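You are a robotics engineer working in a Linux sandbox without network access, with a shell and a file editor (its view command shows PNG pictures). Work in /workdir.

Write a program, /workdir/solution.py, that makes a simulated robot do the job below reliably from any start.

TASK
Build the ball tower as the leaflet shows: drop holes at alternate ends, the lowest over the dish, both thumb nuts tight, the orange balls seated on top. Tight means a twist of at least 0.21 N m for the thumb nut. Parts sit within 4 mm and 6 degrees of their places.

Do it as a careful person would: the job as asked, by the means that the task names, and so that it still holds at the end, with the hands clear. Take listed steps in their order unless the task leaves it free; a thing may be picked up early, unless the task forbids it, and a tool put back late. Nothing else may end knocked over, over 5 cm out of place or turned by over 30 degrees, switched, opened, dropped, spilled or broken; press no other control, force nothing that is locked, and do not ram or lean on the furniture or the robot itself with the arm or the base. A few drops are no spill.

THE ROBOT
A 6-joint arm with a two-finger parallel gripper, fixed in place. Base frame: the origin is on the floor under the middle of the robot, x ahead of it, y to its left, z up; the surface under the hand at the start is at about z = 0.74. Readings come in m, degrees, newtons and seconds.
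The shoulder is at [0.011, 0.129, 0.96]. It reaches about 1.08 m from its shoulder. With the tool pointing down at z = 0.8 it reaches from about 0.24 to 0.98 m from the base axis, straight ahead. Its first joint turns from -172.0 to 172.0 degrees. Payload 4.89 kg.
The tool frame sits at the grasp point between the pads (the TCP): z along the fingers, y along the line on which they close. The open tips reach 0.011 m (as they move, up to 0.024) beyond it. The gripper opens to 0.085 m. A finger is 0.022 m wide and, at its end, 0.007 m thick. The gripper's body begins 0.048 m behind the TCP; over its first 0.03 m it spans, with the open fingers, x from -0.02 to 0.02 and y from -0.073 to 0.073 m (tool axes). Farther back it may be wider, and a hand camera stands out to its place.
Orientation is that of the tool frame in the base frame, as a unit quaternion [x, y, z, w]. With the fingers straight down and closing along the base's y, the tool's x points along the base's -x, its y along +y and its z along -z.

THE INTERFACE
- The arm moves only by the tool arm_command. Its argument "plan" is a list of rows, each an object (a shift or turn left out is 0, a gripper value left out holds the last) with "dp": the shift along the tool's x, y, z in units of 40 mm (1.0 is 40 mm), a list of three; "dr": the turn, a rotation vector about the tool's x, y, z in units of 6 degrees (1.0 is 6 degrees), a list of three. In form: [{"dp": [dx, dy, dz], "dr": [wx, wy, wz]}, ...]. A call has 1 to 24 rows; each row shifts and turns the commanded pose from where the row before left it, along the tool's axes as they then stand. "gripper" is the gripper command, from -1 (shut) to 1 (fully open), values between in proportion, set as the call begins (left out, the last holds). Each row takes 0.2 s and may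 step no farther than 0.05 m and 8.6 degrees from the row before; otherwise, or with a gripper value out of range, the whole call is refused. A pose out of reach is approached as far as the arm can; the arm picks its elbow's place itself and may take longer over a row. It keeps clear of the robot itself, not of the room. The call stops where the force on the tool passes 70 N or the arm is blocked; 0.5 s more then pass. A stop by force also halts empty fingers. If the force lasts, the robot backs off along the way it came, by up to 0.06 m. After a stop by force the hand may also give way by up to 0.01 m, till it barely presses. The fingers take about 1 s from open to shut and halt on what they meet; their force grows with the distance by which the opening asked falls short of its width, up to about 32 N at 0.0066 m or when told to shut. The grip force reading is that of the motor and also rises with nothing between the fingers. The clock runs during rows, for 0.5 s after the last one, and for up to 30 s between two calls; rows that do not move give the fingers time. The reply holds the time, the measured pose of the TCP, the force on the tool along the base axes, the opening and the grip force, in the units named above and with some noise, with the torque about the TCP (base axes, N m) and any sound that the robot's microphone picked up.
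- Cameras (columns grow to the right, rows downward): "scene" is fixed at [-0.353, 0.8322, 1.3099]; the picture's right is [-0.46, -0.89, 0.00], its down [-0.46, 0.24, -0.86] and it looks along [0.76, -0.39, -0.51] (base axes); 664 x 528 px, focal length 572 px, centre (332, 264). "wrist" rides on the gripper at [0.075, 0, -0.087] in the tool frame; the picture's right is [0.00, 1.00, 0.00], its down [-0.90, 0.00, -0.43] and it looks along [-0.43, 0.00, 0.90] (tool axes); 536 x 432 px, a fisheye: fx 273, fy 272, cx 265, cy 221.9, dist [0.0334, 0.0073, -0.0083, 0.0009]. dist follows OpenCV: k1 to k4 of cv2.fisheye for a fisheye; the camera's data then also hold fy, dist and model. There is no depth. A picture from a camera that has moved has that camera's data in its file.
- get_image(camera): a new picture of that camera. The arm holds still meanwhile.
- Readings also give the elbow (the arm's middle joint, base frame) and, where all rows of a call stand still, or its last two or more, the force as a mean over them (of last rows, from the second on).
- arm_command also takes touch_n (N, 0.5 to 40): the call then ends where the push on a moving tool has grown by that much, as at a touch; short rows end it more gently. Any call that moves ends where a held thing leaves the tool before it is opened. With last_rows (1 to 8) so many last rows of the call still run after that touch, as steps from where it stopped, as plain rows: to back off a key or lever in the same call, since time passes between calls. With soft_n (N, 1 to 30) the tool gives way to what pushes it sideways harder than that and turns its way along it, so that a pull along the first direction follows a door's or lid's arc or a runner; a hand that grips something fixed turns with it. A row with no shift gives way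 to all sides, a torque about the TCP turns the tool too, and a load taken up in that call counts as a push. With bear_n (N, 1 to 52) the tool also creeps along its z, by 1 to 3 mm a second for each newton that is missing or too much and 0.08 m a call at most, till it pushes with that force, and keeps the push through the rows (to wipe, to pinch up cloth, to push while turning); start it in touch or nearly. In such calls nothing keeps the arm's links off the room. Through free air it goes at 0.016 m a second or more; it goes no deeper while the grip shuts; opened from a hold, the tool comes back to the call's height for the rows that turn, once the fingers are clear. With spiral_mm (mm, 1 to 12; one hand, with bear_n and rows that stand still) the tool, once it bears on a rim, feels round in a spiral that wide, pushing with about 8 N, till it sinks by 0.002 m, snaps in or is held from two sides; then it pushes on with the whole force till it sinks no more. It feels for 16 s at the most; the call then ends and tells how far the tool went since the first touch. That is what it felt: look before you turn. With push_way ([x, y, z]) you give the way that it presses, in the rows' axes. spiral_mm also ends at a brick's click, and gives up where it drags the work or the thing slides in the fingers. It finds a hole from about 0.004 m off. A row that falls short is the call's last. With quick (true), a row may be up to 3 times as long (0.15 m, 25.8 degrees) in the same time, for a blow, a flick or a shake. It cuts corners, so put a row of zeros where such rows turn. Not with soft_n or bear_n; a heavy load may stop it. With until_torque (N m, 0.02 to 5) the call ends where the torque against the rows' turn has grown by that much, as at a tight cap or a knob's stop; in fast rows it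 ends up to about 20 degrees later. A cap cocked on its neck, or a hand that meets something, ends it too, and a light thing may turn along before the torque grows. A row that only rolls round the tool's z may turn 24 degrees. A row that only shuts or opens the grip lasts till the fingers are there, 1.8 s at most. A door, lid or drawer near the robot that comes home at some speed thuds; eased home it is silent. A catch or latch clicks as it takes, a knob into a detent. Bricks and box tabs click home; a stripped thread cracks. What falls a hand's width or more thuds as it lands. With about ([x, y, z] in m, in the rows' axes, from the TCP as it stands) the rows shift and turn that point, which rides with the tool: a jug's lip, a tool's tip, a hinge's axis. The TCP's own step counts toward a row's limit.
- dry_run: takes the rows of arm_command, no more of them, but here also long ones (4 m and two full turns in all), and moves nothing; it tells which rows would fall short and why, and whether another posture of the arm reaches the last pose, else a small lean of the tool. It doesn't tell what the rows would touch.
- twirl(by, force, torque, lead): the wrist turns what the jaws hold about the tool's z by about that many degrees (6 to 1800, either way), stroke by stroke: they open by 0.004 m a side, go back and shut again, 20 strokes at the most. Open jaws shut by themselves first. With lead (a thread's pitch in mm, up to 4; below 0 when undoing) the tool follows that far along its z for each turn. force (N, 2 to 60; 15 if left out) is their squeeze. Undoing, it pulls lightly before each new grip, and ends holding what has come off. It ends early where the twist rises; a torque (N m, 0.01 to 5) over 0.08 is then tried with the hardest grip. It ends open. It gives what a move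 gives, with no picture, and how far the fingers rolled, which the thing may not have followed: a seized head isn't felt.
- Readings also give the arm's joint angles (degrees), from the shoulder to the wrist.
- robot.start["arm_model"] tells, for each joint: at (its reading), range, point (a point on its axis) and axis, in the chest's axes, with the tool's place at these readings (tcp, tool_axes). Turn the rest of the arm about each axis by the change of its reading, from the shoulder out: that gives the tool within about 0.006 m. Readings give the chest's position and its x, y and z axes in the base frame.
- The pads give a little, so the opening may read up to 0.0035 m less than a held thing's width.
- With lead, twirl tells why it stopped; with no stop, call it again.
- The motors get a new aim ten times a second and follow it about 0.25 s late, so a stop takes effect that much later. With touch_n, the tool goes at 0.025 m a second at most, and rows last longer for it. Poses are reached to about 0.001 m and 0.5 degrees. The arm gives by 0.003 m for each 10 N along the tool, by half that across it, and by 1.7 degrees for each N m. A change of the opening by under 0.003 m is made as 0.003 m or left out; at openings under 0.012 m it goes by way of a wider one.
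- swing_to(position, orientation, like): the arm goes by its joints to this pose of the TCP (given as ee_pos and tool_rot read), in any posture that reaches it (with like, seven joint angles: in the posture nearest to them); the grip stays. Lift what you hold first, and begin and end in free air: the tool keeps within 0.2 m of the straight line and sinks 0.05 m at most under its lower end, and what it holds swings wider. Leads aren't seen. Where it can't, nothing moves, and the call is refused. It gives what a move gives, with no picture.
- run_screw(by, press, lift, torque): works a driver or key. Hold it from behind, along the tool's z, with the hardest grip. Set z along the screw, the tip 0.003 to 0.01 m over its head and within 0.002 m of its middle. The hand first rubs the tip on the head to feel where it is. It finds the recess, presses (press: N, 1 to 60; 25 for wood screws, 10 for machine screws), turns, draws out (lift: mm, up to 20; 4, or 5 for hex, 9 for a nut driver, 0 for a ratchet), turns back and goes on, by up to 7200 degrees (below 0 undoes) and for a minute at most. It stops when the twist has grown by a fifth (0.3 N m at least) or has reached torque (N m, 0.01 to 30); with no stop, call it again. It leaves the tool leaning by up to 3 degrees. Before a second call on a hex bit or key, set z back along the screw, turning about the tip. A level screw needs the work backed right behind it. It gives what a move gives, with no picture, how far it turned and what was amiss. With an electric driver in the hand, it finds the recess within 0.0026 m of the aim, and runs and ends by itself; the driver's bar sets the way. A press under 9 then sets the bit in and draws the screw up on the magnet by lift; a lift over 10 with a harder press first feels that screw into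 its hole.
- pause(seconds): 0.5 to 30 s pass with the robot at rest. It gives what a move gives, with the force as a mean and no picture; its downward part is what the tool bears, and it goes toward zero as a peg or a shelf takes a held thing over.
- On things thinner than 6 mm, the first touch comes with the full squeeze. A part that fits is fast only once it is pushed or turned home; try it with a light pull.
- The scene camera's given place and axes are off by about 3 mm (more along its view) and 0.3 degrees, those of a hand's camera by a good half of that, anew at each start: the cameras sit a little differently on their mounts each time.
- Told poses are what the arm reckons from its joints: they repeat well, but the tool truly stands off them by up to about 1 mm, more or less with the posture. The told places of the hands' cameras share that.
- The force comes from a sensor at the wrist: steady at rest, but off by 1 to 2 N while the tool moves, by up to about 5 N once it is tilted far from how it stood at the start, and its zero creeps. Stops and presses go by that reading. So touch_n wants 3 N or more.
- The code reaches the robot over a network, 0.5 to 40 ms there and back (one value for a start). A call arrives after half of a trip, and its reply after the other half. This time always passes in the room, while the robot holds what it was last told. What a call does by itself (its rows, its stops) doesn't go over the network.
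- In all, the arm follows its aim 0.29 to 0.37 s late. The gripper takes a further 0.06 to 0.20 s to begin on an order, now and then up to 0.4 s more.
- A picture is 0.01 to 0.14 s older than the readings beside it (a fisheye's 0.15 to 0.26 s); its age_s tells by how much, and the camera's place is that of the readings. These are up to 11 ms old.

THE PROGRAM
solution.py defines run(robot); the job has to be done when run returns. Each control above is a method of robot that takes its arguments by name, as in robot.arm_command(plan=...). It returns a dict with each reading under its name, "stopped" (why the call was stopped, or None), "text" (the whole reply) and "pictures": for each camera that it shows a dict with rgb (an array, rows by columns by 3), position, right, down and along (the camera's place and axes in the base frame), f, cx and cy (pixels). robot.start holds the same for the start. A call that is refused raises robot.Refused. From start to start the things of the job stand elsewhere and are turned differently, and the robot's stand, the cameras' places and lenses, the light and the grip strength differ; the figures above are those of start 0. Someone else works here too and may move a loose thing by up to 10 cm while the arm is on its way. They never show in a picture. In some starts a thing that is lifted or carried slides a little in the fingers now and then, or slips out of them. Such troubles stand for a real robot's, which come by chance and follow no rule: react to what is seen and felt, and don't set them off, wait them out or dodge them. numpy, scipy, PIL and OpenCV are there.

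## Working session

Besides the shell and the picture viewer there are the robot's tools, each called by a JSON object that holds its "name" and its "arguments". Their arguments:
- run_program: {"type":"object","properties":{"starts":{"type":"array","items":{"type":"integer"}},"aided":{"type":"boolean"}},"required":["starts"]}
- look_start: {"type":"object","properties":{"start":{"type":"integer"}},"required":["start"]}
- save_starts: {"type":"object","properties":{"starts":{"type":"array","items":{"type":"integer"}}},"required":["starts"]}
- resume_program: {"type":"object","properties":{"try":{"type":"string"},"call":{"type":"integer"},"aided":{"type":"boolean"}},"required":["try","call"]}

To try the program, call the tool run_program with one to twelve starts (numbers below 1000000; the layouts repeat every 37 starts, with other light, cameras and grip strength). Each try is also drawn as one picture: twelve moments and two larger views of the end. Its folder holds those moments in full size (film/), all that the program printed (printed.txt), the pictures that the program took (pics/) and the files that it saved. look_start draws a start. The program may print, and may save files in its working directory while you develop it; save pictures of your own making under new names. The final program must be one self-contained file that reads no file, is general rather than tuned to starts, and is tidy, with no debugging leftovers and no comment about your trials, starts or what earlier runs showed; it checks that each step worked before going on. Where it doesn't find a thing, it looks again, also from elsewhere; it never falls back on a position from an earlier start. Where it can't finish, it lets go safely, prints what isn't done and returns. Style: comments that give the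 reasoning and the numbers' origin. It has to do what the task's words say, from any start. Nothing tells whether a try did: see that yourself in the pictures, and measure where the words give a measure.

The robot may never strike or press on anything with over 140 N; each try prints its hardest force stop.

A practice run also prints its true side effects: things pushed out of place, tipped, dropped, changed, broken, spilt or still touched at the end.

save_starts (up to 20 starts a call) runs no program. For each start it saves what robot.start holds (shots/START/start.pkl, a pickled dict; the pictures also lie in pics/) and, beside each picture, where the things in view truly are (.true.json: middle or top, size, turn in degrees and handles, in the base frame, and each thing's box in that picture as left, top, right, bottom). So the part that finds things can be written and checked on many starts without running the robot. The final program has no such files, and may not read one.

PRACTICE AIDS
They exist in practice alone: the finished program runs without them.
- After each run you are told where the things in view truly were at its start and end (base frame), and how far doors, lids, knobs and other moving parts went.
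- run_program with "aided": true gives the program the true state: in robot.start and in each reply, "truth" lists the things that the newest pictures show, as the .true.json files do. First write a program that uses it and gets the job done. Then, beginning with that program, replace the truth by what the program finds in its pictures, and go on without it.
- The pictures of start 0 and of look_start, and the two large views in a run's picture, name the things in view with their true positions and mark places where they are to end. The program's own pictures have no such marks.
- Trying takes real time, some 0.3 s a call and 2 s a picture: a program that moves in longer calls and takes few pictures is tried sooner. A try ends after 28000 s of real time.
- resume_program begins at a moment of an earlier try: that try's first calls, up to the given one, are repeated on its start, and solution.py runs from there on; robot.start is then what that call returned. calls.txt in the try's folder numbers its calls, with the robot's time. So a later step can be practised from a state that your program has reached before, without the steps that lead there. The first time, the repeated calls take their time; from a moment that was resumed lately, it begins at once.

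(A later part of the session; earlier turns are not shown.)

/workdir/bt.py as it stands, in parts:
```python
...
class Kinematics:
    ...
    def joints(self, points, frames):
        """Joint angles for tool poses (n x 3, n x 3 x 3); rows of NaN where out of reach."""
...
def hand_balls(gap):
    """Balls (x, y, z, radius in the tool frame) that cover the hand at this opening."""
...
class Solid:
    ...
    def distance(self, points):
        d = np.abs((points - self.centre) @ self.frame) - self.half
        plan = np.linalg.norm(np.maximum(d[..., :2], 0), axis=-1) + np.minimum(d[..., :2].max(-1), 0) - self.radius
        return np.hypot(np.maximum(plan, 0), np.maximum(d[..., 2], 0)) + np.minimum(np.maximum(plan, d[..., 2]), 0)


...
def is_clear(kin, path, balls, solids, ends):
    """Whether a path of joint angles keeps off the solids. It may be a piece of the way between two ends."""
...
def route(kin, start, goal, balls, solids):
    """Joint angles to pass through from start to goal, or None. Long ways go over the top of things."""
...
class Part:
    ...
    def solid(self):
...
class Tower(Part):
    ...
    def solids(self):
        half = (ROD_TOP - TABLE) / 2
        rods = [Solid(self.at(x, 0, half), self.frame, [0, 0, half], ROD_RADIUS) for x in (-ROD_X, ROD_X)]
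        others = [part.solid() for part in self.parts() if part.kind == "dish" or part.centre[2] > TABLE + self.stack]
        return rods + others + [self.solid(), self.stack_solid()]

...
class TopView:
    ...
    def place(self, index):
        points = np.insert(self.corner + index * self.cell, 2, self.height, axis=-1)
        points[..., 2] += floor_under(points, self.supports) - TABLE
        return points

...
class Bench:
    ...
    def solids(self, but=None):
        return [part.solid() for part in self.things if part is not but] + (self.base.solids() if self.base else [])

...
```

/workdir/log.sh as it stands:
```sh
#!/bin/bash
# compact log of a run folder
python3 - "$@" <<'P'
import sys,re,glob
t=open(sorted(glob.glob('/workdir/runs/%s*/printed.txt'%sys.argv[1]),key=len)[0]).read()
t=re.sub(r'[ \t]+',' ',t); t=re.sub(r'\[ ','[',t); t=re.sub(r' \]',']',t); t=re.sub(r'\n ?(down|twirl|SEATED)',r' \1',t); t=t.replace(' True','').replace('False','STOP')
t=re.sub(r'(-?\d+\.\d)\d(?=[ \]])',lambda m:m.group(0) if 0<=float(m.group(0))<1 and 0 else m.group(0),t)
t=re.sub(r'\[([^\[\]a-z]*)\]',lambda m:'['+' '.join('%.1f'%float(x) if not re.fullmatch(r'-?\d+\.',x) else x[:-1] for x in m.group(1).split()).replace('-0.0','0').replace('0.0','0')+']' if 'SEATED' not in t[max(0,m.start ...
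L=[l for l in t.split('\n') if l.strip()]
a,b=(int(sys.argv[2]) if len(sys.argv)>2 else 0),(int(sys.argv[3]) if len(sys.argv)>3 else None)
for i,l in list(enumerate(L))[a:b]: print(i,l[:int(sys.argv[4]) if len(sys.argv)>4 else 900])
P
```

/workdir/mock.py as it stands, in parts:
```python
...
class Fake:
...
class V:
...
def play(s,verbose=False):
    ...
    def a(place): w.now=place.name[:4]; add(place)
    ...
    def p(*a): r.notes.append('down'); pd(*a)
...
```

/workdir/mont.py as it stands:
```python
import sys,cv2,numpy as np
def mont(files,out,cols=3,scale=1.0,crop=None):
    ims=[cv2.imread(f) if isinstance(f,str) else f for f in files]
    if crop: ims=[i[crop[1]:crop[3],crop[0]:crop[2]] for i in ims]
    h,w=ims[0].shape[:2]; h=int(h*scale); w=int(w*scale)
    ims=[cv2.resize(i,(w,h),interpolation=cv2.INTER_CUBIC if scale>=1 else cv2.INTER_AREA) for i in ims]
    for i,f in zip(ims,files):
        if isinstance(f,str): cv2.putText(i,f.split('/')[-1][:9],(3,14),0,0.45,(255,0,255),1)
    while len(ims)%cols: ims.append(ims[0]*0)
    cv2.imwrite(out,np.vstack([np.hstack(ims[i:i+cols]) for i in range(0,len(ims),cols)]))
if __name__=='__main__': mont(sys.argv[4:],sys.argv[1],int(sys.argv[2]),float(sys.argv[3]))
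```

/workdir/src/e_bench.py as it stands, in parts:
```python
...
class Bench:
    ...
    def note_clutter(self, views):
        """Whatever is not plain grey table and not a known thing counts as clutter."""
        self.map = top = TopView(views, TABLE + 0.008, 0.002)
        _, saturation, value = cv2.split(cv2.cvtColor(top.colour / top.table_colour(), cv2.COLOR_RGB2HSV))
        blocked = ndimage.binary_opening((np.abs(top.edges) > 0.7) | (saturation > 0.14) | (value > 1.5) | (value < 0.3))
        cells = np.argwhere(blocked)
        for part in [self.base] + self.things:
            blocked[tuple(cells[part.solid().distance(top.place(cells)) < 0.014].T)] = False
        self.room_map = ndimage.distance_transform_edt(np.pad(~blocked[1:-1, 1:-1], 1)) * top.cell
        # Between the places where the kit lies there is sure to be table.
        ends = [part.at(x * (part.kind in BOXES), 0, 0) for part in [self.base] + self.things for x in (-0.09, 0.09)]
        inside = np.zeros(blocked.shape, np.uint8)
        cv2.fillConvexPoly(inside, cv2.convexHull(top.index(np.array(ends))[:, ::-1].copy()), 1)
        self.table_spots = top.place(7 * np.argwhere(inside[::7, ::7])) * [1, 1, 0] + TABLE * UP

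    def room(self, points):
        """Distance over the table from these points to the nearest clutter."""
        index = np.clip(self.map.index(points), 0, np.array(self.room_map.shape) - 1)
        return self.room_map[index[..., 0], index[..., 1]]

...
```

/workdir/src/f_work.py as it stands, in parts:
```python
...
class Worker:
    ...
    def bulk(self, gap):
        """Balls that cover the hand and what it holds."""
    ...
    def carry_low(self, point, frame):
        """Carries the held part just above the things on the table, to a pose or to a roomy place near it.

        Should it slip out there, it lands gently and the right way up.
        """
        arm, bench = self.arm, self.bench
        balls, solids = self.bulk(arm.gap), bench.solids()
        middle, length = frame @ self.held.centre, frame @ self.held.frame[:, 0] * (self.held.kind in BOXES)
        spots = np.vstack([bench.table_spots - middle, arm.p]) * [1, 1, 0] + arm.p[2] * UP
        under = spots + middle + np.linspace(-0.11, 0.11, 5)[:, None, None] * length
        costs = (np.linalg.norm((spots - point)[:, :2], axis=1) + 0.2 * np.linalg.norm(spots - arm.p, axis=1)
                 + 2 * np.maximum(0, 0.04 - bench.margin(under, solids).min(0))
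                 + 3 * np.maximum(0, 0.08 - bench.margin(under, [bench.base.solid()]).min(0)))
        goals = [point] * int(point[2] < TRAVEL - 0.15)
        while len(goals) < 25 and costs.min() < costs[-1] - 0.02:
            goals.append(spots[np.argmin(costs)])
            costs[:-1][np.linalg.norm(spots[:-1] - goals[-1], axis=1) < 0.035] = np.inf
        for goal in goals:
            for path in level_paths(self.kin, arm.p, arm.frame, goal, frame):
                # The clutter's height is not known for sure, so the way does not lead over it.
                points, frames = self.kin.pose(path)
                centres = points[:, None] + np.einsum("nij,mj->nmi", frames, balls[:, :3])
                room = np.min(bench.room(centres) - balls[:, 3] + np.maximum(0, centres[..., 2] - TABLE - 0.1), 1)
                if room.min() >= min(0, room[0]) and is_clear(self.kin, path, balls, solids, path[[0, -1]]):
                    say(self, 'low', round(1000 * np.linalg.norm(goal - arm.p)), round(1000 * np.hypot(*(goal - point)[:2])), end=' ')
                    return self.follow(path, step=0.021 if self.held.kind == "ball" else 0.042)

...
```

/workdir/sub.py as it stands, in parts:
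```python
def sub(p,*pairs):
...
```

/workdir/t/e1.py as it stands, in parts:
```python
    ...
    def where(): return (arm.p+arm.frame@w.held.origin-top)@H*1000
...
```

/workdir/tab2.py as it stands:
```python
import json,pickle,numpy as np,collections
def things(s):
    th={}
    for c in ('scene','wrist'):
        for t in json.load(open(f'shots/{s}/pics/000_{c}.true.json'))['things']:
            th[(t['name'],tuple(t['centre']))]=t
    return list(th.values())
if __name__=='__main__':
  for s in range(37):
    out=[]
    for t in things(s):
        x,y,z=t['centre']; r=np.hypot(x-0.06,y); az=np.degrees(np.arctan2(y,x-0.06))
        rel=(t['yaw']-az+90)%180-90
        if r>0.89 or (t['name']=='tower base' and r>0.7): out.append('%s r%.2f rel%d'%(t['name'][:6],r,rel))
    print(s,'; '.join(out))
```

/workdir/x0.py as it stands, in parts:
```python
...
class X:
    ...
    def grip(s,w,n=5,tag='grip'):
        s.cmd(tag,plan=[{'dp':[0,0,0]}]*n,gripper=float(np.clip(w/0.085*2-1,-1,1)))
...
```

```bash
cd /workdir; cat > /tmp/m.py <<'E'
import sys; sys.path.insert(0,'/workdir')
import mock,bt
from off import *
oc=mock.Fake.arm_command
def ac(s,plan,**k):
    n=len(s.notes); r=oc(s,plan,**k)
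    if len(s.notes)>n:
        b=hand_balls(max(s.gap,s.w.grip.width)); c=s.p+b[:,:3]@s.F.T
        for so in s.w.bench.base.solids()[:2]+[p.solid() for p in s.w.bench.things if p.kind=='leaflet']:
            d=so.distance(c)-b[:,3]; print(round(d.min()*1000),b[d.argmin()]*1000,end=' ')
        print(s.notes[-1],len(s.w.bench.base.built),s.p,s.gap,np.degrees(np.arcsin(s.F[2,:2])),k,len(plan))
    return r
mock.Fake.arm_command=ac
mock.play(39)
w=mock.play(0); b=w.bench
im=np.uint8(np.clip(b.map.colour,0,255))[:,:,::-1].copy(); im[b.room_map==0]=(0,0,255); cv2.imwrite('v/a.png',im[::-1,::-1])
E
python3 /tmp/m.py
```

```text
-3 [  82.    0. -100.   28.] 205 [  82.    0. -100.   28.] 138 [-8.   12.5  19.86  4.  ] near -3/56@spac 7 [0.52 0.52 0.83] 0.008 [0. 0.] {} 4
118 [ 8.   12.5  19.86  4.  ] 277 [  82.    0. -100.   28.] 254 [-8.   12.5  19.86  4.  ] near 1/75@spac 7 [0.52 0.52 1.06] 0.008 [0. 0.] {} 7
39 L2 ok 1043s cpu6 low 18 mean 199 rest 147 max 248 near -3/56@spac near 1/75@spac down
0 L0 ok 1074s cpu9 low 11 mean 198 rest 126 max 180 spacL(45,0) down
```

View /workdir/v/a.png

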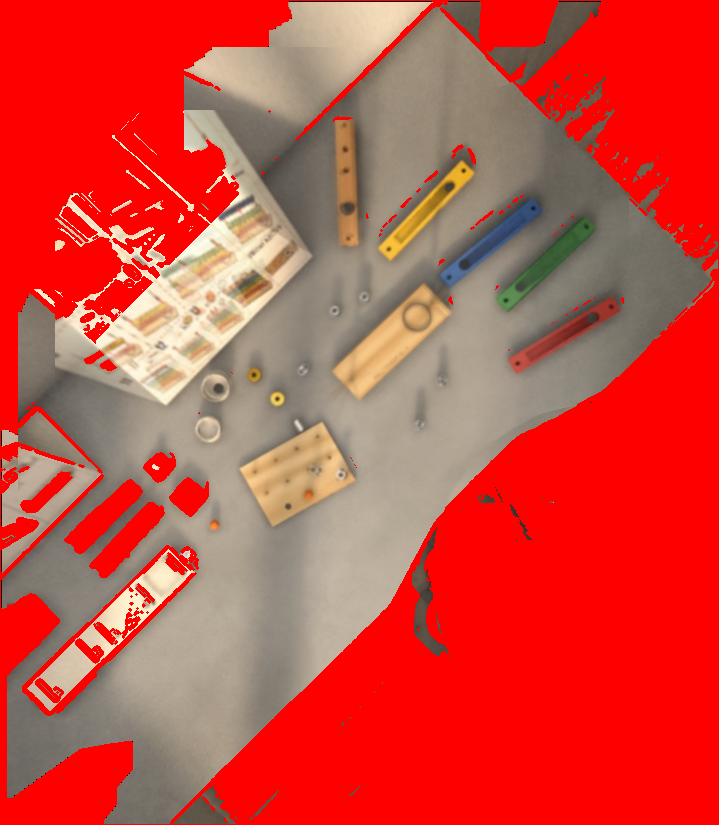

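```bash
cd /workdir; python3 - <<'E'
from sub import sub
sub('src/e_bench.py',
('''        cells = np.argwhere(blocked)
        for part in [self.base] + self.things:
            blocked[tuple(cells[part.solid().distance(top.place(cells)) < 0.014].T)] = False
''','''        cells = np.argwhere(blocked)
        # Thin marks a little way from a known thing are its shadow's edge.
        reach = np.where(ndimage.binary_opening(blocked, iterations=3)[blocked], 0.014, 0.035)
        for part in [self.base] + self.things:
            blocked[tuple(cells[part.solid().distance(top.place(cells)) < reach].T)] = False
'''))
sub('src/f_work.py',
('''        balls, solids = self.bulk(arm.gap), bench.solids()
''','''        balls, solids, ends = self.bulk(arm.gap), bench.solids(), np.array([arm.q, self.kin.joints(point, frame)[0]])
'''),
('''                if room.min() >= min(0, room[0]) and is_clear(self.kin, path, balls, solids, path[[0, -1]]):
''','''                if (room.min() >= min(0, room[0]) and is_clear(self.kin, path, balls, solids, ends)
                        and route(self.kin, path[-1], ends[1], balls, solids)):
'''))
E
./build.sh t/dev.py t/e9.py; (timeout 570 python3 mock.py 0 38 39 40 41 5 43 44 8 9 47 2>&1 | cut -c1-220 > /tmp/m1 &  timeout 570 python3 mock.py 48 12 13 52 16 57 58 59 60 61 30 2>&1 | sed 's/base .*\]//' | cut -c1-220 > /tmp/m2; wait); cat /tmp/m1 /tmp/m2
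```

```text
0 L0 ok 1075s cpu10 low 15 mean 196 rest 135 max 190 spacL(45,0) down
38 L1 ok 1089s cpu9 low 19 mean 244 rest 134 max 188 bar(0,-20) down
39 L2 ok 1044s cpu7 low 19 mean 188 rest 156 max 287 down
40 L3 ok 1083s cpu10 low 16 mean 219 rest 133 max 180 nut(24,0) down
41 L4 ok 1113s cpu9 low 17 mean 250 rest 124 max 177 bar(-30,-24) down nut(48,0) down
5 L5 ok 1074s cpu12 low 19 mean 177 rest 131 max 207 yell(0,20W) down spacL(-38,0) down bar(24,0)
43 L6 ok 1111s cpu13 low 17 mean 217 rest 136 max 239 red(0,8) down
44 L7 ok 1071s cpu9 low 16 mean 221 rest 151 max 216 spacL(45,0) down
8 L8 ok 1114s cpu12 low 21 mean 213 rest 130 max 260 spacL(45,0) down bar(-30,-24) down
9 L9 ok 1113s cpu13 low 19 mean 220 rest 119 max 223 red(0,28W) down spacL(-38,0) down bar(0,12) down
Traceback (most recent call last):
  File "/workdir/mock.py", line 57, in <module>
    for s in (map(int,sys.argv[1:]) if sys.argv[1:] else sorted(allsurveys(),key=lambda s:s%37)): play(s)
                                                                                                  ~~~~^^^
  File "/workdir/mock.py", line 51, in play
    try: w.build(); res='ok'
         ~~~~~~~^^
  File "/workdir/bt.py", line 1865, in build
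    self.build_in(place)
    ~~~~~~~~~~~~~^^^^^^^
  File "/workdir/bt.py", line 1850, in build_in
    self.add(place)
    ~~~~~~~~^^^^^^^
  File "/workdir/mock.py", line 47, in a
    def a(place): w.now=place.name[:4]; add(place)
                                        ~~~^^^^^^^
  File "/workdir/bt.py", line 1776, in add
    {"spacer": self.add_threaded, "ramp": self.add_threaded, "bar": self.add_threaded,
    ~~~~~~~~~~~~~~~~~~~~~~~~~~~~~~~~~~~~~~~~~~~~~~~~~~~~~~~~~~~~~~~~~~~~~~~~~~~~~~~~~~
  File "/workdir/bt.py", line 1697, in add_threaded
    self.thread(self.fetch(place, rise))
                ~~~~~~~~~~^^^^^^^^^^^^^
  File "/workdir/bt.py", line 1565, in fetch
    parts = sorted(self.loose(place.name), key=lambda part: (part.lying, self.kin.polar(part.origin)[0]))
                   ~~~~~~~~~~^^^^^^^^^^^^
  File "/workdir/bt.py", line 1422, in loose
    self.review(self.sweep(rings))
    ~~~~~~~~~~~^^^^^^^^^^^^^^^^^^^
  File "/workdir/bt.py", line 1401, in review
    seen_in = [view for view in steepest(past_tower, part.centre) if unit(view.eye - part.centre)[2] > 0.85]
                                ~~~~~~~~^^^^^^^^^^^^^^^^^^^^^^^^^
  File "/workdir/bt.py", line 893, in steepest
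    showing = [view for view in views if view.shows(view.project(point))]
                                         ^^^^^^^^^^
AttributeError: 'V' object has no attribute 'shows'
48 L11 ok 1116s cpu10 low 16 mean 197 rest 145 max 238 yell(0,24W) down spacL(-32,0) down
12 L12 ok 1113s cpu11 low 17 mean 289 rest 117 max 170  bar(0,20) down
13 L13 ok 1051s cpu9 low 19 mean 192 rest 132 max 241 nut(24,0) down
52 L15 ok 1086s cpu10 low 19 mean 234 rest 123 max 194 bar(15,19) down nut(24,0) down
16 L16 ok 1199s cpu13 low 18 mean 233 rest 115 max 172  spacL(-32,0) down blue(0,36W) down bar(0,20) down
57 L20 ok 1066s cpu10 low 21 mean 224 rest 130 max 238 dish(-24,0) bar(-32,0) down
58 L21 ok 1103s cpu11 low 20 mean 222 rest 119 max 181 bar(-30,21) down
59 L22 ok 1110s cpu12 low 18 mean 211 rest 129 max 192 yell(-15,12W) down
60 L23 ok 1153s cpu13 low 18 mean 221 rest 150 max 257 yell(0,8) down spac(24,0) bar(45,22) down funn(-48,0)
61 L24 ok 1055s cpu10 low 16 mean 237 rest 147 max 186 red(15,4) down
30 L30 ok 1090s cpu11 low 17 mean 220 rest 131 max 198 yell(0,24W) down
```

```bash
cd /workdir && ls && wc -l src/*.py && cat build.sh && cat t/dev.py && cat t/e9.py && cat lg.sh
```

```text
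__pycache__
bt.py
build.sh
cam.py
lg.sh
log.sh
mock.py
mont.py
off.py
pics
plot.py
runs
shots
solution.py
src
src_037
start0
sub.py
t
tab.py
tab2.py
v
x0.py
   89 src/a_head.py
  259 src/b_arm.py
  449 src/c_vision.py
  233 src/d_find.py
  200 src/e_bench.py
  281 src/f_work.py
  371 src/g_build.py
   12 src/z_run.py
 1894 total
#!/bin/bash
# usage: build.sh tail.py  -> solution.py = src/*.py + tail
cd /workdir; cat src/[a-y]_*.py > bt.py; cat bt.py "$@" > solution.py; python3 -m py_compile solution.py

import pickle,glob,time,os
np.set_printoptions(legacy='1.25',precision=2,suppress=True,linewidth=200)
def loaded(robot,cls=Worker):
    """dev only: a worker with the saved survey of this start"""
    s=int(os.getcwd().split('start')[1].split('_')[0]); f=sorted(glob.glob('/workdir/runs/0[01][812]_start%d/log.pkl'%s))[-1]
    w=cls(robot); m,L=pickle.load(open(f.replace('log.pkl','found.pkl'),'rb')); L0=pickle.load(open(f,'rb'))[0]; w.mount=Mount(*L0[0][1:4]); w.mount.set(m)
    F=[Part(k,o,fr,n) for k,o,fr,n,_ in L]; w.bench.base=Tower([p for p in F if p.kind=='base'][0]); w.bench.things=[p for p in F if p.kind!='base']
    V=[View(pic,p,gap,w.mount) for tag,pic,p,Fr,gap in L0 if tag in 'sb']; w.bench.note_clutter(V)
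    w.arm.line([*w.arm.p[:2], TRAVEL]); return logged(w)
def dump(p): return p and (p.kind,p.origin,p.frame,p.name)
def state(w):
    b=w.bench; return dict(held=dump(w.held),base=dump(b.base),built=b.base and len(b.base.built),things=[dump(p) for p in b.things],mount=(w.mount.error,w.mount.told_place,w.mount.told_axes),
        grip=w.grip and dict(w.grip.__dict__,held=dump(w.grip.held),part=None),calls=w.robot.n,truth=w.robot.truth)
class Counted:
    def __init__(s,r): s.r=r; s.n=0; s.truth=None; s.start=r.start; s.Refused=r.Refused
    def __getattr__(s,k):
        f=getattr(s.r,k)
        def g(**a):
            r=f(**a); s.n+=1; s.truth=r.get('truth')
            for l in r['text'].split('\n'):
                if l.startswith(('heard','the ')) and not (l=='heard: thud' and 'gripper' in a and a['gripper']>-.5): print('[%s]'%l[:50],end=' ')
            return r
        return g
def logged(w):
    w.nv=0; look=w.look; w.robot=w.arm.robot=Counted(w.robot)
    def lk(*a,**k):
        v=look(*a,**k); d=dict(v.data); d['rgb']=cv2.imencode('.png',d['rgb'])[1]
        pickle.dump((d,v.tcp,v.frame,w.arm.gap,state(w)),open('view%03d.pkl'%w.nv,'wb')); w.nv+=1
        if w.bench.map is not None and not os.path.exists('map.pkl'):
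            b=w.bench; pickle.dump((b.map.corner,b.map.cell,b.map.height,np.float32(b.room_map),b.table_spots),open('map.pkl','wb'))
        return v
    w.look=lk; return w
def restore(w,folder,i):
    """dev only: the worker's knowledge as it was at picture i of a run"""
    st=pickle.load(open(folder+'/view%03d.pkl'%i,'rb'))[4]; b=w.bench; P=lambda d: d and Part(*d)
    w.mount.told_place,w.mount.told_axes=st['mount'][1:]; w.mount.set(st['mount'][0])
    b.base=Tower(P(st['base'])); b.base.built=leaflet_places()[:st['built']]; b.things=[P(d) for d in st['things']]; w.held=P(st['held'])
    if st['grip']: w.grip=Grip.__new__(Grip); w.grip.__dict__.update(st['grip']); w.grip.held=P(w.grip.held)
    b.map=TopView.__new__(TopView); b.map.supports=(); b.map.corner,b.map.cell,b.map.height,b.room_map,b.table_spots=pickle.load(open(folder+'/map.pkl','rb')); return w
def say(w,*a,end='\n'):
    print(*[round(float(x),2) if isinstance(x,float) else x for x in a],end=end if end!='\n' else ' | t%.0f c%d v%d\n'%(w.arm.reply['time_s'],w.robot.n,w.nv-1))
class Again:
    """dev only: a robot whose start has the arm model also after a resume"""
    def __init__(s,robot):
        n=int(os.getcwd().split('start')[1].split('_')[0]); s.r=robot; s0=pickle.load(open('/workdir/shots/%d/start.pkl'%(n%37),'rb'))
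        s.start={**s0,**robot.start,'pictures':s0['pictures']}
    def __getattr__(s,k): return getattr(s.r,k)

def run(robot):
    w=logged(Builder(robot)); t0=time.process_time()
    try:
        w.survey(); say(w,'survey',w.mount.error*[1e3,1e3,1e3,1,1,1],' '.join('%s%s%d'%(p.name[:3],'L'*int(p.lying),100*p.match) for p in w.bench.things))
        w.build(); res='DONE'
    except Failed as e:
        res='FAILED %s'%e; say(w,res); w.look()
    w.withdraw()
    print(' '*3000); print(res,'cpu %.0f'%(time.process_time()-t0))
#!/bin/bash
# only the eventful lines of a run
./log.sh $1 0 400 2000 | python3 -c "
import sys,re
n=int('${2:-420}')
for l in sys.stdin:
    big=[m for m in re.findall(r'held [\d.]+ \[([^\]]*)\]',l) if max(abs(float(x)) for x in m.split())>2.2]
    if re.search(r'MISHAP|FAILED|heard|missing|gone|level|put|\[the|on rod|base \[|DONE',l) or big:
        l=re.sub(r'held ([\d.]+) \[([^\]]*)\] \[([^\]]*)\]',lambda m:m.group(0) if max(abs(float(x)) for x in (m.group(2)+' '+m.group(3)).split())>2.2 else 'h'+m.group(1),l)
        l=re.sub(r' down [-\d.]+ \[[^\]]*\](?! STOP)','',l); l=re.sub(r'settle \d \[[^\]]*\] [-\d.]+','st',l); l=re.sub(r'array|ease \[[^\]]*\]','',l)
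        print(re.sub(' +',' ',l.rstrip())[:n])
"
```

```bash
cd /workdir && cat src/a_head.py src/b_arm.py
```

```text
"""Builds the ball tower of the leaflet with one arm and its wrist camera."""
import copy
import itertools

import cv2
import numpy as np
from scipy import ndimage
from scipy.optimize import least_squares
from scipy.spatial.transform import Rotation

# Lengths are in metres and angles in degrees, in the robot's base frame.
# The kit's sizes were measured in rectified close-ups from the wrist camera.
TABLE = 0.74
# Flat-sided things: length, width and height. The leaflet's are those of its sloping face.
BOXES = {"base": (0.249, 0.079, 0.022), "ramp": (0.240, 0.034, 0.015), "bar": (0.240, 0.036, 0.028),
         "board": (0.190, 0.134, 0.008), "leaflet": (0.420, 0.300, 0.006)}
# Round things: radius and height.
ROUND = {"spacer": (0.009, 0.024), "nut": (0.014, 0.014), "dish": (0.0235, 0.016),
         "funnel": (0.026, 0.028), "ball": (0.0095, 0.019)}
# The corners (radius, height) of round things' outer profiles, from the bottom up.
PROFILES = {"spacer": [(0.009, 0), (0.009, 0.024)], "dish": [(0.0235, 0), (0.0235, 0.016)],
            "nut": [(0.007, 0), (0.007, 0.004), (0.014, 0.004), (0.014, 0.014)],
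            "funnel": [(0.013, 0), (0.013, 0.008), (0.026, 0.018), (0.026, 0.028)], "ball": [(0, 0), (0, 0.019)]}
ROD_X, ROD_RADIUS, ROD_TOP = 0.108, 0.004, TABLE + 0.223
PITCH = 1.25                        # of an M8 thread, in mm
THREAD_START = ROD_TOP - 0.011      # a nut slides on till its underside is here
THREAD_END = ROD_TOP - 0.0175       # here the rods grow thicker by a small step
DROP_X = 0.068                      # of the ring on the base, and of a ramp's drop hole
FUNNEL_X, SEATS_X = 0.050, (-0.022, -0.062)
BAR_PLATE, LEAFLET_SLOPE = 0.008, 60.0
# The ramps from the bottom up, as in the leaflet, with their hues.
RAMPS = {"red": 2, "yellow": 46, "green": 130, "blue": 218}

KIT = {"base": 1, "ramp": 4, "bar": 1, "spacer": 8, "nut": 2, "dish": 1, "funnel": 1, "ball": 2}
OPEN = 0.085                        # the fingers' widest opening
TRAVEL = 1.06                       # TCP height at which a held part clears rods and leaflet
HOVER = 0.06                        # height from which the hand looks at a part before it takes it
# Arcs to take pictures from (radius, azimuths); the second set is for another look.
SWEEPS = [[(0.55, range(-48, 43, 18)), (0.8, range(39, -40, -13))],
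          [(0.4, range(-60, 61, 20)), (0.64, range(54, -55, -12)), (0.82, range(-45, 46, 10))]]
# Where else to feel for a rod; its chamfer takes up about 1.3 mm, and wriggling 1 mm more.
SEARCH = np.array([(0, 0, 0), (0, 0, 0), (1, 0, 0), (-1, 0, 0), (0, 1, 0), (0, -1, 0)]) * 0.0016

UP = np.array([0.0, 0.0, 1.0])


class Failed(Exception):
    """The job cannot go on; the text says why."""


class Mishap(Failed):
    """Something went wrong that a fresh look and another go may mend."""


def turn(vector):
    """Rotation matrix of a rotation vector in degrees."""
    return Rotation.from_rotvec(vector, degrees=True).as_matrix()


def turn_between(a, b):
    """Rotation vector, in degrees and in a's axes, that takes frame a to frame b."""
    return Rotation.from_matrix(a.T @ b).as_rotvec(degrees=True)


def heading(angle):
    a = np.radians(angle)
    return np.stack([np.cos(a), np.sin(a), 0 * a], -1)


def bearing(vector):
    return np.degrees(np.arctan2(vector[1], vector[0]))


def wrap(angle):
    return (angle + 180) % 360 - 180


def unit(vector):
    return vector / np.maximum(np.linalg.norm(vector, axis=-1, keepdims=True), 1e-12)


def hand_frame(azimuth, lean=0.0, side=0.0):
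    """Tool axes with the fingers down and the camera's side toward azimuth.

    A positive lean tips the hand's body toward the camera's side, about the closing
    line; side tips it about the line across the pads.
    """
    x = heading(azimuth)
    return np.column_stack([x, np.cross(-UP, x), -UP]) @ turn([0, -lean, 0]) @ turn([side, 0, 0])


# --------------------------------------------------------------------------------------
# The arm: kinematics, its bulk, and ways through free air
# --------------------------------------------------------------------------------------

class Kinematics:
    """Closed-form model of the six joints, in the posture that the arm starts in."""

    def __init__(self, start):
        model = start["arm_model"]
        points = np.array(model["point"]) + start["chest position"]
        tcp = np.array(model["tcp"]) + start["chest position"]
        across = np.array(model["axis"][1])
        tool_z = np.array(model["tool_axes"][2])
        self.origin = points[0]
        # Shoulder, elbow and wrist lie in parallel planes, each offset along "across".
        self.offsets = (points[[1, 3, 5]] - self.origin) @ across
        flat = points - np.outer((points - self.origin) @ across, across)
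        self.upper = np.linalg.norm(flat[3] - flat[1])
        self.fore = np.linalg.norm(flat[4] - flat[3])
        self.hand = (tcp - points[5]) @ tool_z
        self.link = np.linalg.norm(tcp - self.hand * tool_z - points[5])
        self.limits = np.array(model["range"])[[0, 1, 3, 4, 5, 6]]
        # Keep off the joints' stops, and off the stretched elbow where the arm tracks badly.
        self.limits += [3, -3]
        self.limits[2, 0] = 8

    def polar(self, point):
        """Distance and bearing of a point from the first joint's axis."""
        offset = np.asarray(point)[:2] - self.origin[:2]
        return np.hypot(*offset), bearing(offset)

    def at(self, radius, azimuth, height):
        return np.append(self.origin[:2], height) + radius * heading(azimuth)

    def joints(self, points, frames):
        """Joint angles for tool poses (n x 3, n x 3 x 3); rows of NaN where out of reach."""
        points, frames = np.reshape(points, (-1, 3)), np.reshape(frames, (-1, 3, 3))
        x, z = frames[:, :, 0], frames[:, :, 2]
        wrist = points - self.hand * z - self.origin
        with np.errstate(invalid="ignore"):
            yaw = np.arctan2(wrist[:, 1], wrist[:, 0]) - np.arcsin(self.offsets[2] / np.hypot(*wrist.T[:2]))
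            radial, across = heading(np.degrees(yaw)), heading(np.degrees(yaw) + 90)
            link = unit(np.cross(z, across))
            end = wrist - self.link * link
            out, up = np.sum(end * radial, 1), end[:, 2]
            elbow = np.arccos((out ** 2 + up ** 2 - self.upper ** 2 - self.fore ** 2) / (2 * self.upper * self.fore))
            shoulder = np.arctan2(out, up) - np.arctan2(self.fore * np.sin(elbow), self.upper + self.fore * np.cos(elbow))
            pitch = shoulder + elbow + np.arctan2(link[:, 2], np.sum(link * radial, 1))
            roll = np.arctan2(np.sum(np.cross(-link, x) * z, 1), -np.sum(link * x, 1))
            q = np.degrees(np.column_stack([yaw, shoulder, elbow, pitch, np.arccos(np.sum(z * across, 1)), roll]))
            q[~np.all((q >= self.limits[:, 0]) & (q <= self.limits[:, 1]), 1)] = np.nan
        return q

    def chain(self, q):
        """Shoulder, elbow and forearm's end (in the first joint's plane), across, link, TCP, frame."""
        q = np.reshape(q, (-1, 6))
        radial, across = heading(q[:, 0]), heading(q[:, 0] + 90)
        a = np.radians(q)[:, :, None]

        def along(angle):
            return np.sin(angle) * radial + np.cos(angle) * UP

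        elbow = self.origin + self.upper * along(a[:, 1])
        end = elbow + self.fore * along(a[:, 1] + a[:, 2])
        link = along(a[:, 1] + a[:, 2] - a[:, 3] + np.pi / 2)
        z = np.cos(a[:, 4]) * across + np.sin(a[:, 4]) * np.cross(across, link)
        x = -np.cos(a[:, 5]) * link - np.sin(a[:, 5]) * np.cross(z, link)
        tcp = end + self.offsets[2] * across + self.link * link + self.hand * z
        return elbow, end, across, link, tcp, np.stack([x, np.cross(z, x), z], -1)

    def pose(self, q):
        return self.chain(q)[-2:]

    def links(self, q):
        """Centres (n x m x 3) and radii of balls that cover the arm down to the flange."""
        elbow, end, across, link, _, _ = self.chain(q)
        shoulder_off, elbow_off, wrist_off = self.offsets
        balls = [(self.origin + t * (elbow - self.origin) + shoulder_off * across, 0.062) for t in np.linspace(0.5, 1, 6)]
        balls += [(elbow + off * across, 0.066) for off in np.linspace(elbow_off, shoulder_off + 0.03, 4)]
        balls += [(elbow + t * (end - elbow) + elbow_off * across, 0.062) for t in np.linspace(0.1, 1, 10)]
        balls += [(end + off * across, 0.06) for off in (-0.03, 0.04)]
        balls += [(end + off * across, 0.05) for off in (0.085, wrist_off)]
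        balls += [(end + wrist_off * across + t * link, 0.05) for t in (-0.025, 0.05, 0.1, 0.12)]
        return np.stack([centre for centre, _ in balls], 1), np.array([radius for _, radius in balls])


def tip_reach(gap):
    """How far the finger tips stand beyond the TCP: they swing on links 57 mm long."""
    return 0.024 - 0.057 + np.sqrt(0.057 ** 2 - (gap / 2 - 0.005) ** 2)


def hand_balls(gap):
    """Balls (x, y, z, radius in the tool frame) that cover the hand at this opening."""
    tip, half = tip_reach(gap), gap / 2
    finger = [(x, half + 0.0035, tip - 0.004, 0.004) for x in (-0.008, -0.003, 0.003, 0.008)]
    finger += [(x, half + 0.0055, tip - 0.013, 0.006) for x in (-0.006, 0.006)]
    finger += [(x, half + 0.008, tip - 0.025, 0.008) for x in (-0.005, 0.005)]
    finger += [(x, half + 0.014, tip - 0.043, 0.014) for x in (-0.005, 0.005)]
    finger += [(0, half / 2 + 0.035, -0.045, 0.019), (0, 0.052, -0.072, 0.022), (0, 0.02, -0.07, 0.023)]
    body = [(0, 0, z, 0.042) for z in (-0.11, -0.135, -0.16, -0.185, -0.215)] + [(0, 0, -0.242, 0.05)]
    camera = [(0.082, 0, -0.1, 0.028), (0.052, 0, -0.115, 0.018)]
    # Opposite the camera, a box stands out from the body.
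    box = [(-0.044, y, z, 0.016) for y in (-0.009, 0.009) for z in (-0.091, -0.105, -0.119)] + [(-0.036, 0, -0.178, 0.011)]
    return np.array(finger + [(x, -y, z, r) for x, y, z, r in finger] + body + camera + box)


class Solid:
    """An obstacle: a box whose outline in its own x-y plane is widened by a radius."""

    def __init__(self, centre, frame, half, radius=0.0):
        self.centre, self.frame = np.asarray(centre, float), frame
        self.half, self.radius = np.asarray(half, float), radius
        self.top = self.centre[2] + np.abs(frame[2]) @ self.half

    def distance(self, points):
        d = np.abs((points - self.centre) @ self.frame) - self.half
        plan = np.linalg.norm(np.maximum(d[..., :2], 0), axis=-1) + np.minimum(d[..., :2].max(-1), 0) - self.radius
        return np.hypot(np.maximum(plan, 0), np.maximum(d[..., 2], 0)) + np.minimum(np.maximum(plan, d[..., 2]), 0)


def clearance(kin, q, balls, solids):
    """Least distance to the solids, for each row of q, of the hand's balls and of the arm's links."""
    tcp, frames = kin.pose(q)
    hand = tcp[:, None] + np.einsum("nij,mj->nmi", frames, balls[:, :3])
    arm, radii = kin.links(q)
    # Finger tips work right down at the table, so only the bigger balls keep their distance from it.
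    hand_gap = np.min(hand[..., 2] - balls[:, 3] - TABLE + 0.05 * (balls[:, 3] < 0.015), 1)
    arm_gap = (arm[..., 2] - radii - TABLE).min(1)
    for solid in solids:
        near = solid.distance(tcp) < (0.16 if solid.top < TABLE + 0.04 else 0.4)
        hand_gap[near] = np.minimum(hand_gap[near], (solid.distance(hand[near]) - balls[:, 3]).min(1))
        if solid.top > TABLE + 0.04:
            arm_gap = np.minimum(arm_gap, (solid.distance(arm) - radii).min(1))
    return hand_gap, arm_gap


def joint_line(a, b, step=1.0):
    """Joint angles evenly from a to b; the wrist joints sweep less room per degree."""
    count = int(np.max(np.abs(b - a) * [1, 1, 1, 0.5, 0.5, 0.25]) / step) + 2
    return a + np.linspace(0, 1, count)[:, None] * (b - a)


def straight_line(p0, frame0, p1, frame1, step=0.008, turn_step=3.0):
    """Tool poses evenly along a straight line, both ends included."""
    spin = turn_between(frame0, frame1)
    count = int(max(np.linalg.norm(p1 - p0) / step, np.linalg.norm(spin) / turn_step)) + 2
    t = np.linspace(0, 1, count)[:, None]
    return p0 + t * (p1 - p0), frame0 @ turn(t * spin)


def is_clear(kin, path, balls, solids, ends):
    """Whether a path of joint angles keeps off the solids. It may be a piece of the way between two ends."""
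    end_gaps = np.minimum(*clearance(kin, ends, balls, solids))
    away = np.linalg.norm(kin.pose(path)[0][:, None] - kin.pose(ends)[0], axis=2)
    # Moving, the arm lags and strays; near the two ends it is slow and may be as close as there.
    wanted = np.minimum(0.02, np.min(np.minimum(end_gaps, 0.012) - 0.004 + 0.08 * away, 1))
    return np.all(np.minimum(*clearance(kin, path, balls, solids)) > wanted)


def level_paths(kin, p0, frame0, p1, frame1):
    """Joint angles along a straight line on which the hand turns about the upright, one way round or the other."""
    short = wrap(bearing(frame1[:, 1]) - bearing(frame0[:, 1]))
    rest = turn_between(turn(short * UP) @ frame0, frame1)
    for swing in (short, short - np.copysign(360, short)):
        t = np.linspace(0, 1, int(max(np.linalg.norm(p1 - p0) / 0.008, abs(swing) / 3, np.linalg.norm(rest) / 3)) + 2)[:, None]
        path = kin.joints(p0 + t * (p1 - p0), turn(t * swing * UP) @ frame0 @ turn(t * rest))
        if not np.isnan(path).any() and np.abs(np.diff(path, axis=0)).max() < 12:
            yield path


def route(kin, start, goal, balls, solids):
    """Joint angles to pass through from start to goal, or None. Long ways go over the top of things."""
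    ends, frames = kin.pose([start, goal])

    def is_free(a, b):
        return is_clear(kin, joint_line(a, b), balls, solids, np.array([start, goal]))

    if (np.hypot(*(ends[0] - ends[1])[:2]) < 0.05 or ends[:, 2].min() > TRAVEL - 0.06) and is_free(start, goal):
        return [goal]

    def ways_up(q, point, frame):
        radius, azimuth = kin.polar(point)
        upright = hand_frame(bearing(np.cross(frame[:, 1], -UP)))
        for back, rise, aside in itertools.product((0, 0.05, 0.1, 0.18, 0.3), (0, 0.06), (0, 8, -8, 16, -16)):
            for axes in (frame, upright):
                above = kin.joints(kin.at(radius - back, azimuth + aside, TRAVEL + rise), turn([0, 0, aside]) @ axes)[0]
                if not np.isnan(above[0]) and is_free(q, above):
                    yield above

    for count in (1, 12):
        firsts, lasts = (list(itertools.islice(ways_up(*end), count)) for end in zip((start, goal), ends, frames))
        for first, last in itertools.product(firsts, lasts):
            if is_free(first, last):
                return [first] * int(ends[0, 2] < TRAVEL - 0.06 or not is_free(start, last)) + [last, goal]
            points, axes = kin.pose((first + last) / 2)
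            middle = kin.joints(kin.at(0.55, kin.polar(points[0])[1], TRAVEL + 0.08), axes)[0]
            if not np.isnan(middle[0]) and is_free(first, middle) and is_free(middle, last):
                return [first, middle, last, goal]
    return None


class Arm:
    """Moves the tool and keeps the latest readings."""

    def __init__(self, robot):
        self.robot, self.kin = robot, Kinematics(robot.start)
        self.note(robot.start)

    def note(self, reply):
        self.reply = reply
        self.p = np.array(reply["ee_pos"])
        self.frame = Rotation.from_quat(reply["tool_rot"]).as_matrix()
        self.q = np.array(reply["joint angles"])[[0, 1, 3, 4, 5, 6]]
        self.gap, self.stopped = reply["finger_gap"], reply["stopped"]
        self.force = np.array(reply.get("mean force", reply["contact_force"]))
        self.torque = np.array(reply["torque"])
        return reply

    def follow(self, points, frames, still=0, gap=None, **options):
        """One row to each pose in turn, then rows that stand still. False if a call was stopped."""
        rows, p, frame = [], self.p, self.frame
        for point, goal in zip(points, frames):
            rows.append({"dp": list(frame.T @ (point - p) / 0.04), "dr": list(turn_between(frame, goal) / 6)})
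            p, frame = point, goal
        rows += [{"dp": [0, 0, 0]}] * still
        if gap is not None:
            options["gripper"] = float(np.clip(2 * gap / OPEN - 1, -1, 1))
        for chunk in np.array_split(np.arange(len(rows)), (len(rows) + 23) // 24):
            self.note(self.robot.arm_command(plan=[rows[i] for i in chunk], **options))
            if self.stopped:
                return False
        return True

    def line(self, point, frame=None, step=0.03, **options):
        frame = self.frame if frame is None else frame
        points, frames = straight_line(self.p, self.frame, np.asarray(point, float), frame, step, 6.0)
        return self.follow(points[1:], frames[1:], **options)

    def through(self, path, step=0.042, **options):
        """Along a path of joint angles, easing in and out."""
        points, frames = self.kin.pose(path)
        # The model and the arm's own reckoning differ a little; fade that out along the way.
        points += np.linspace(1, 0, len(path))[:, None] * (self.p - points[0])
        turns = Rotation.from_matrix(frames[:-1].transpose(0, 2, 1) @ frames[1:]).magnitude()
        # Sinking at 0.055 m a second, a hand that met a rod's top would stay under 140 N.
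        sinking = -np.diff(points[:, 2]) * (points[1:, 2] < TRAVEL - 0.02)
        cost = np.maximum.reduce([np.linalg.norm(np.diff(points, axis=0), axis=1) / step, np.degrees(turns) / 7.2,
                                  np.abs(np.diff(path, axis=0)).max(1) / 9.0, sinking / 0.011])
        done = np.concatenate([[0], np.cumsum(cost + 1e-9)])
        speeds = np.ones(int(done[-1]) + 2)
        speeds[[0, -1]] = 0.5
        marks = np.cumsum(speeds) / speeds.sum() * done[-1]
        at = [np.column_stack([np.interp(marks, done, column) for column in table.T]) for table in (points, path)]
        return self.follow(at[0], self.kin.pose(at[1])[1], **options)

    def wait(self, rows=3, **options):
        return self.follow([], [], still=rows, **options)
```

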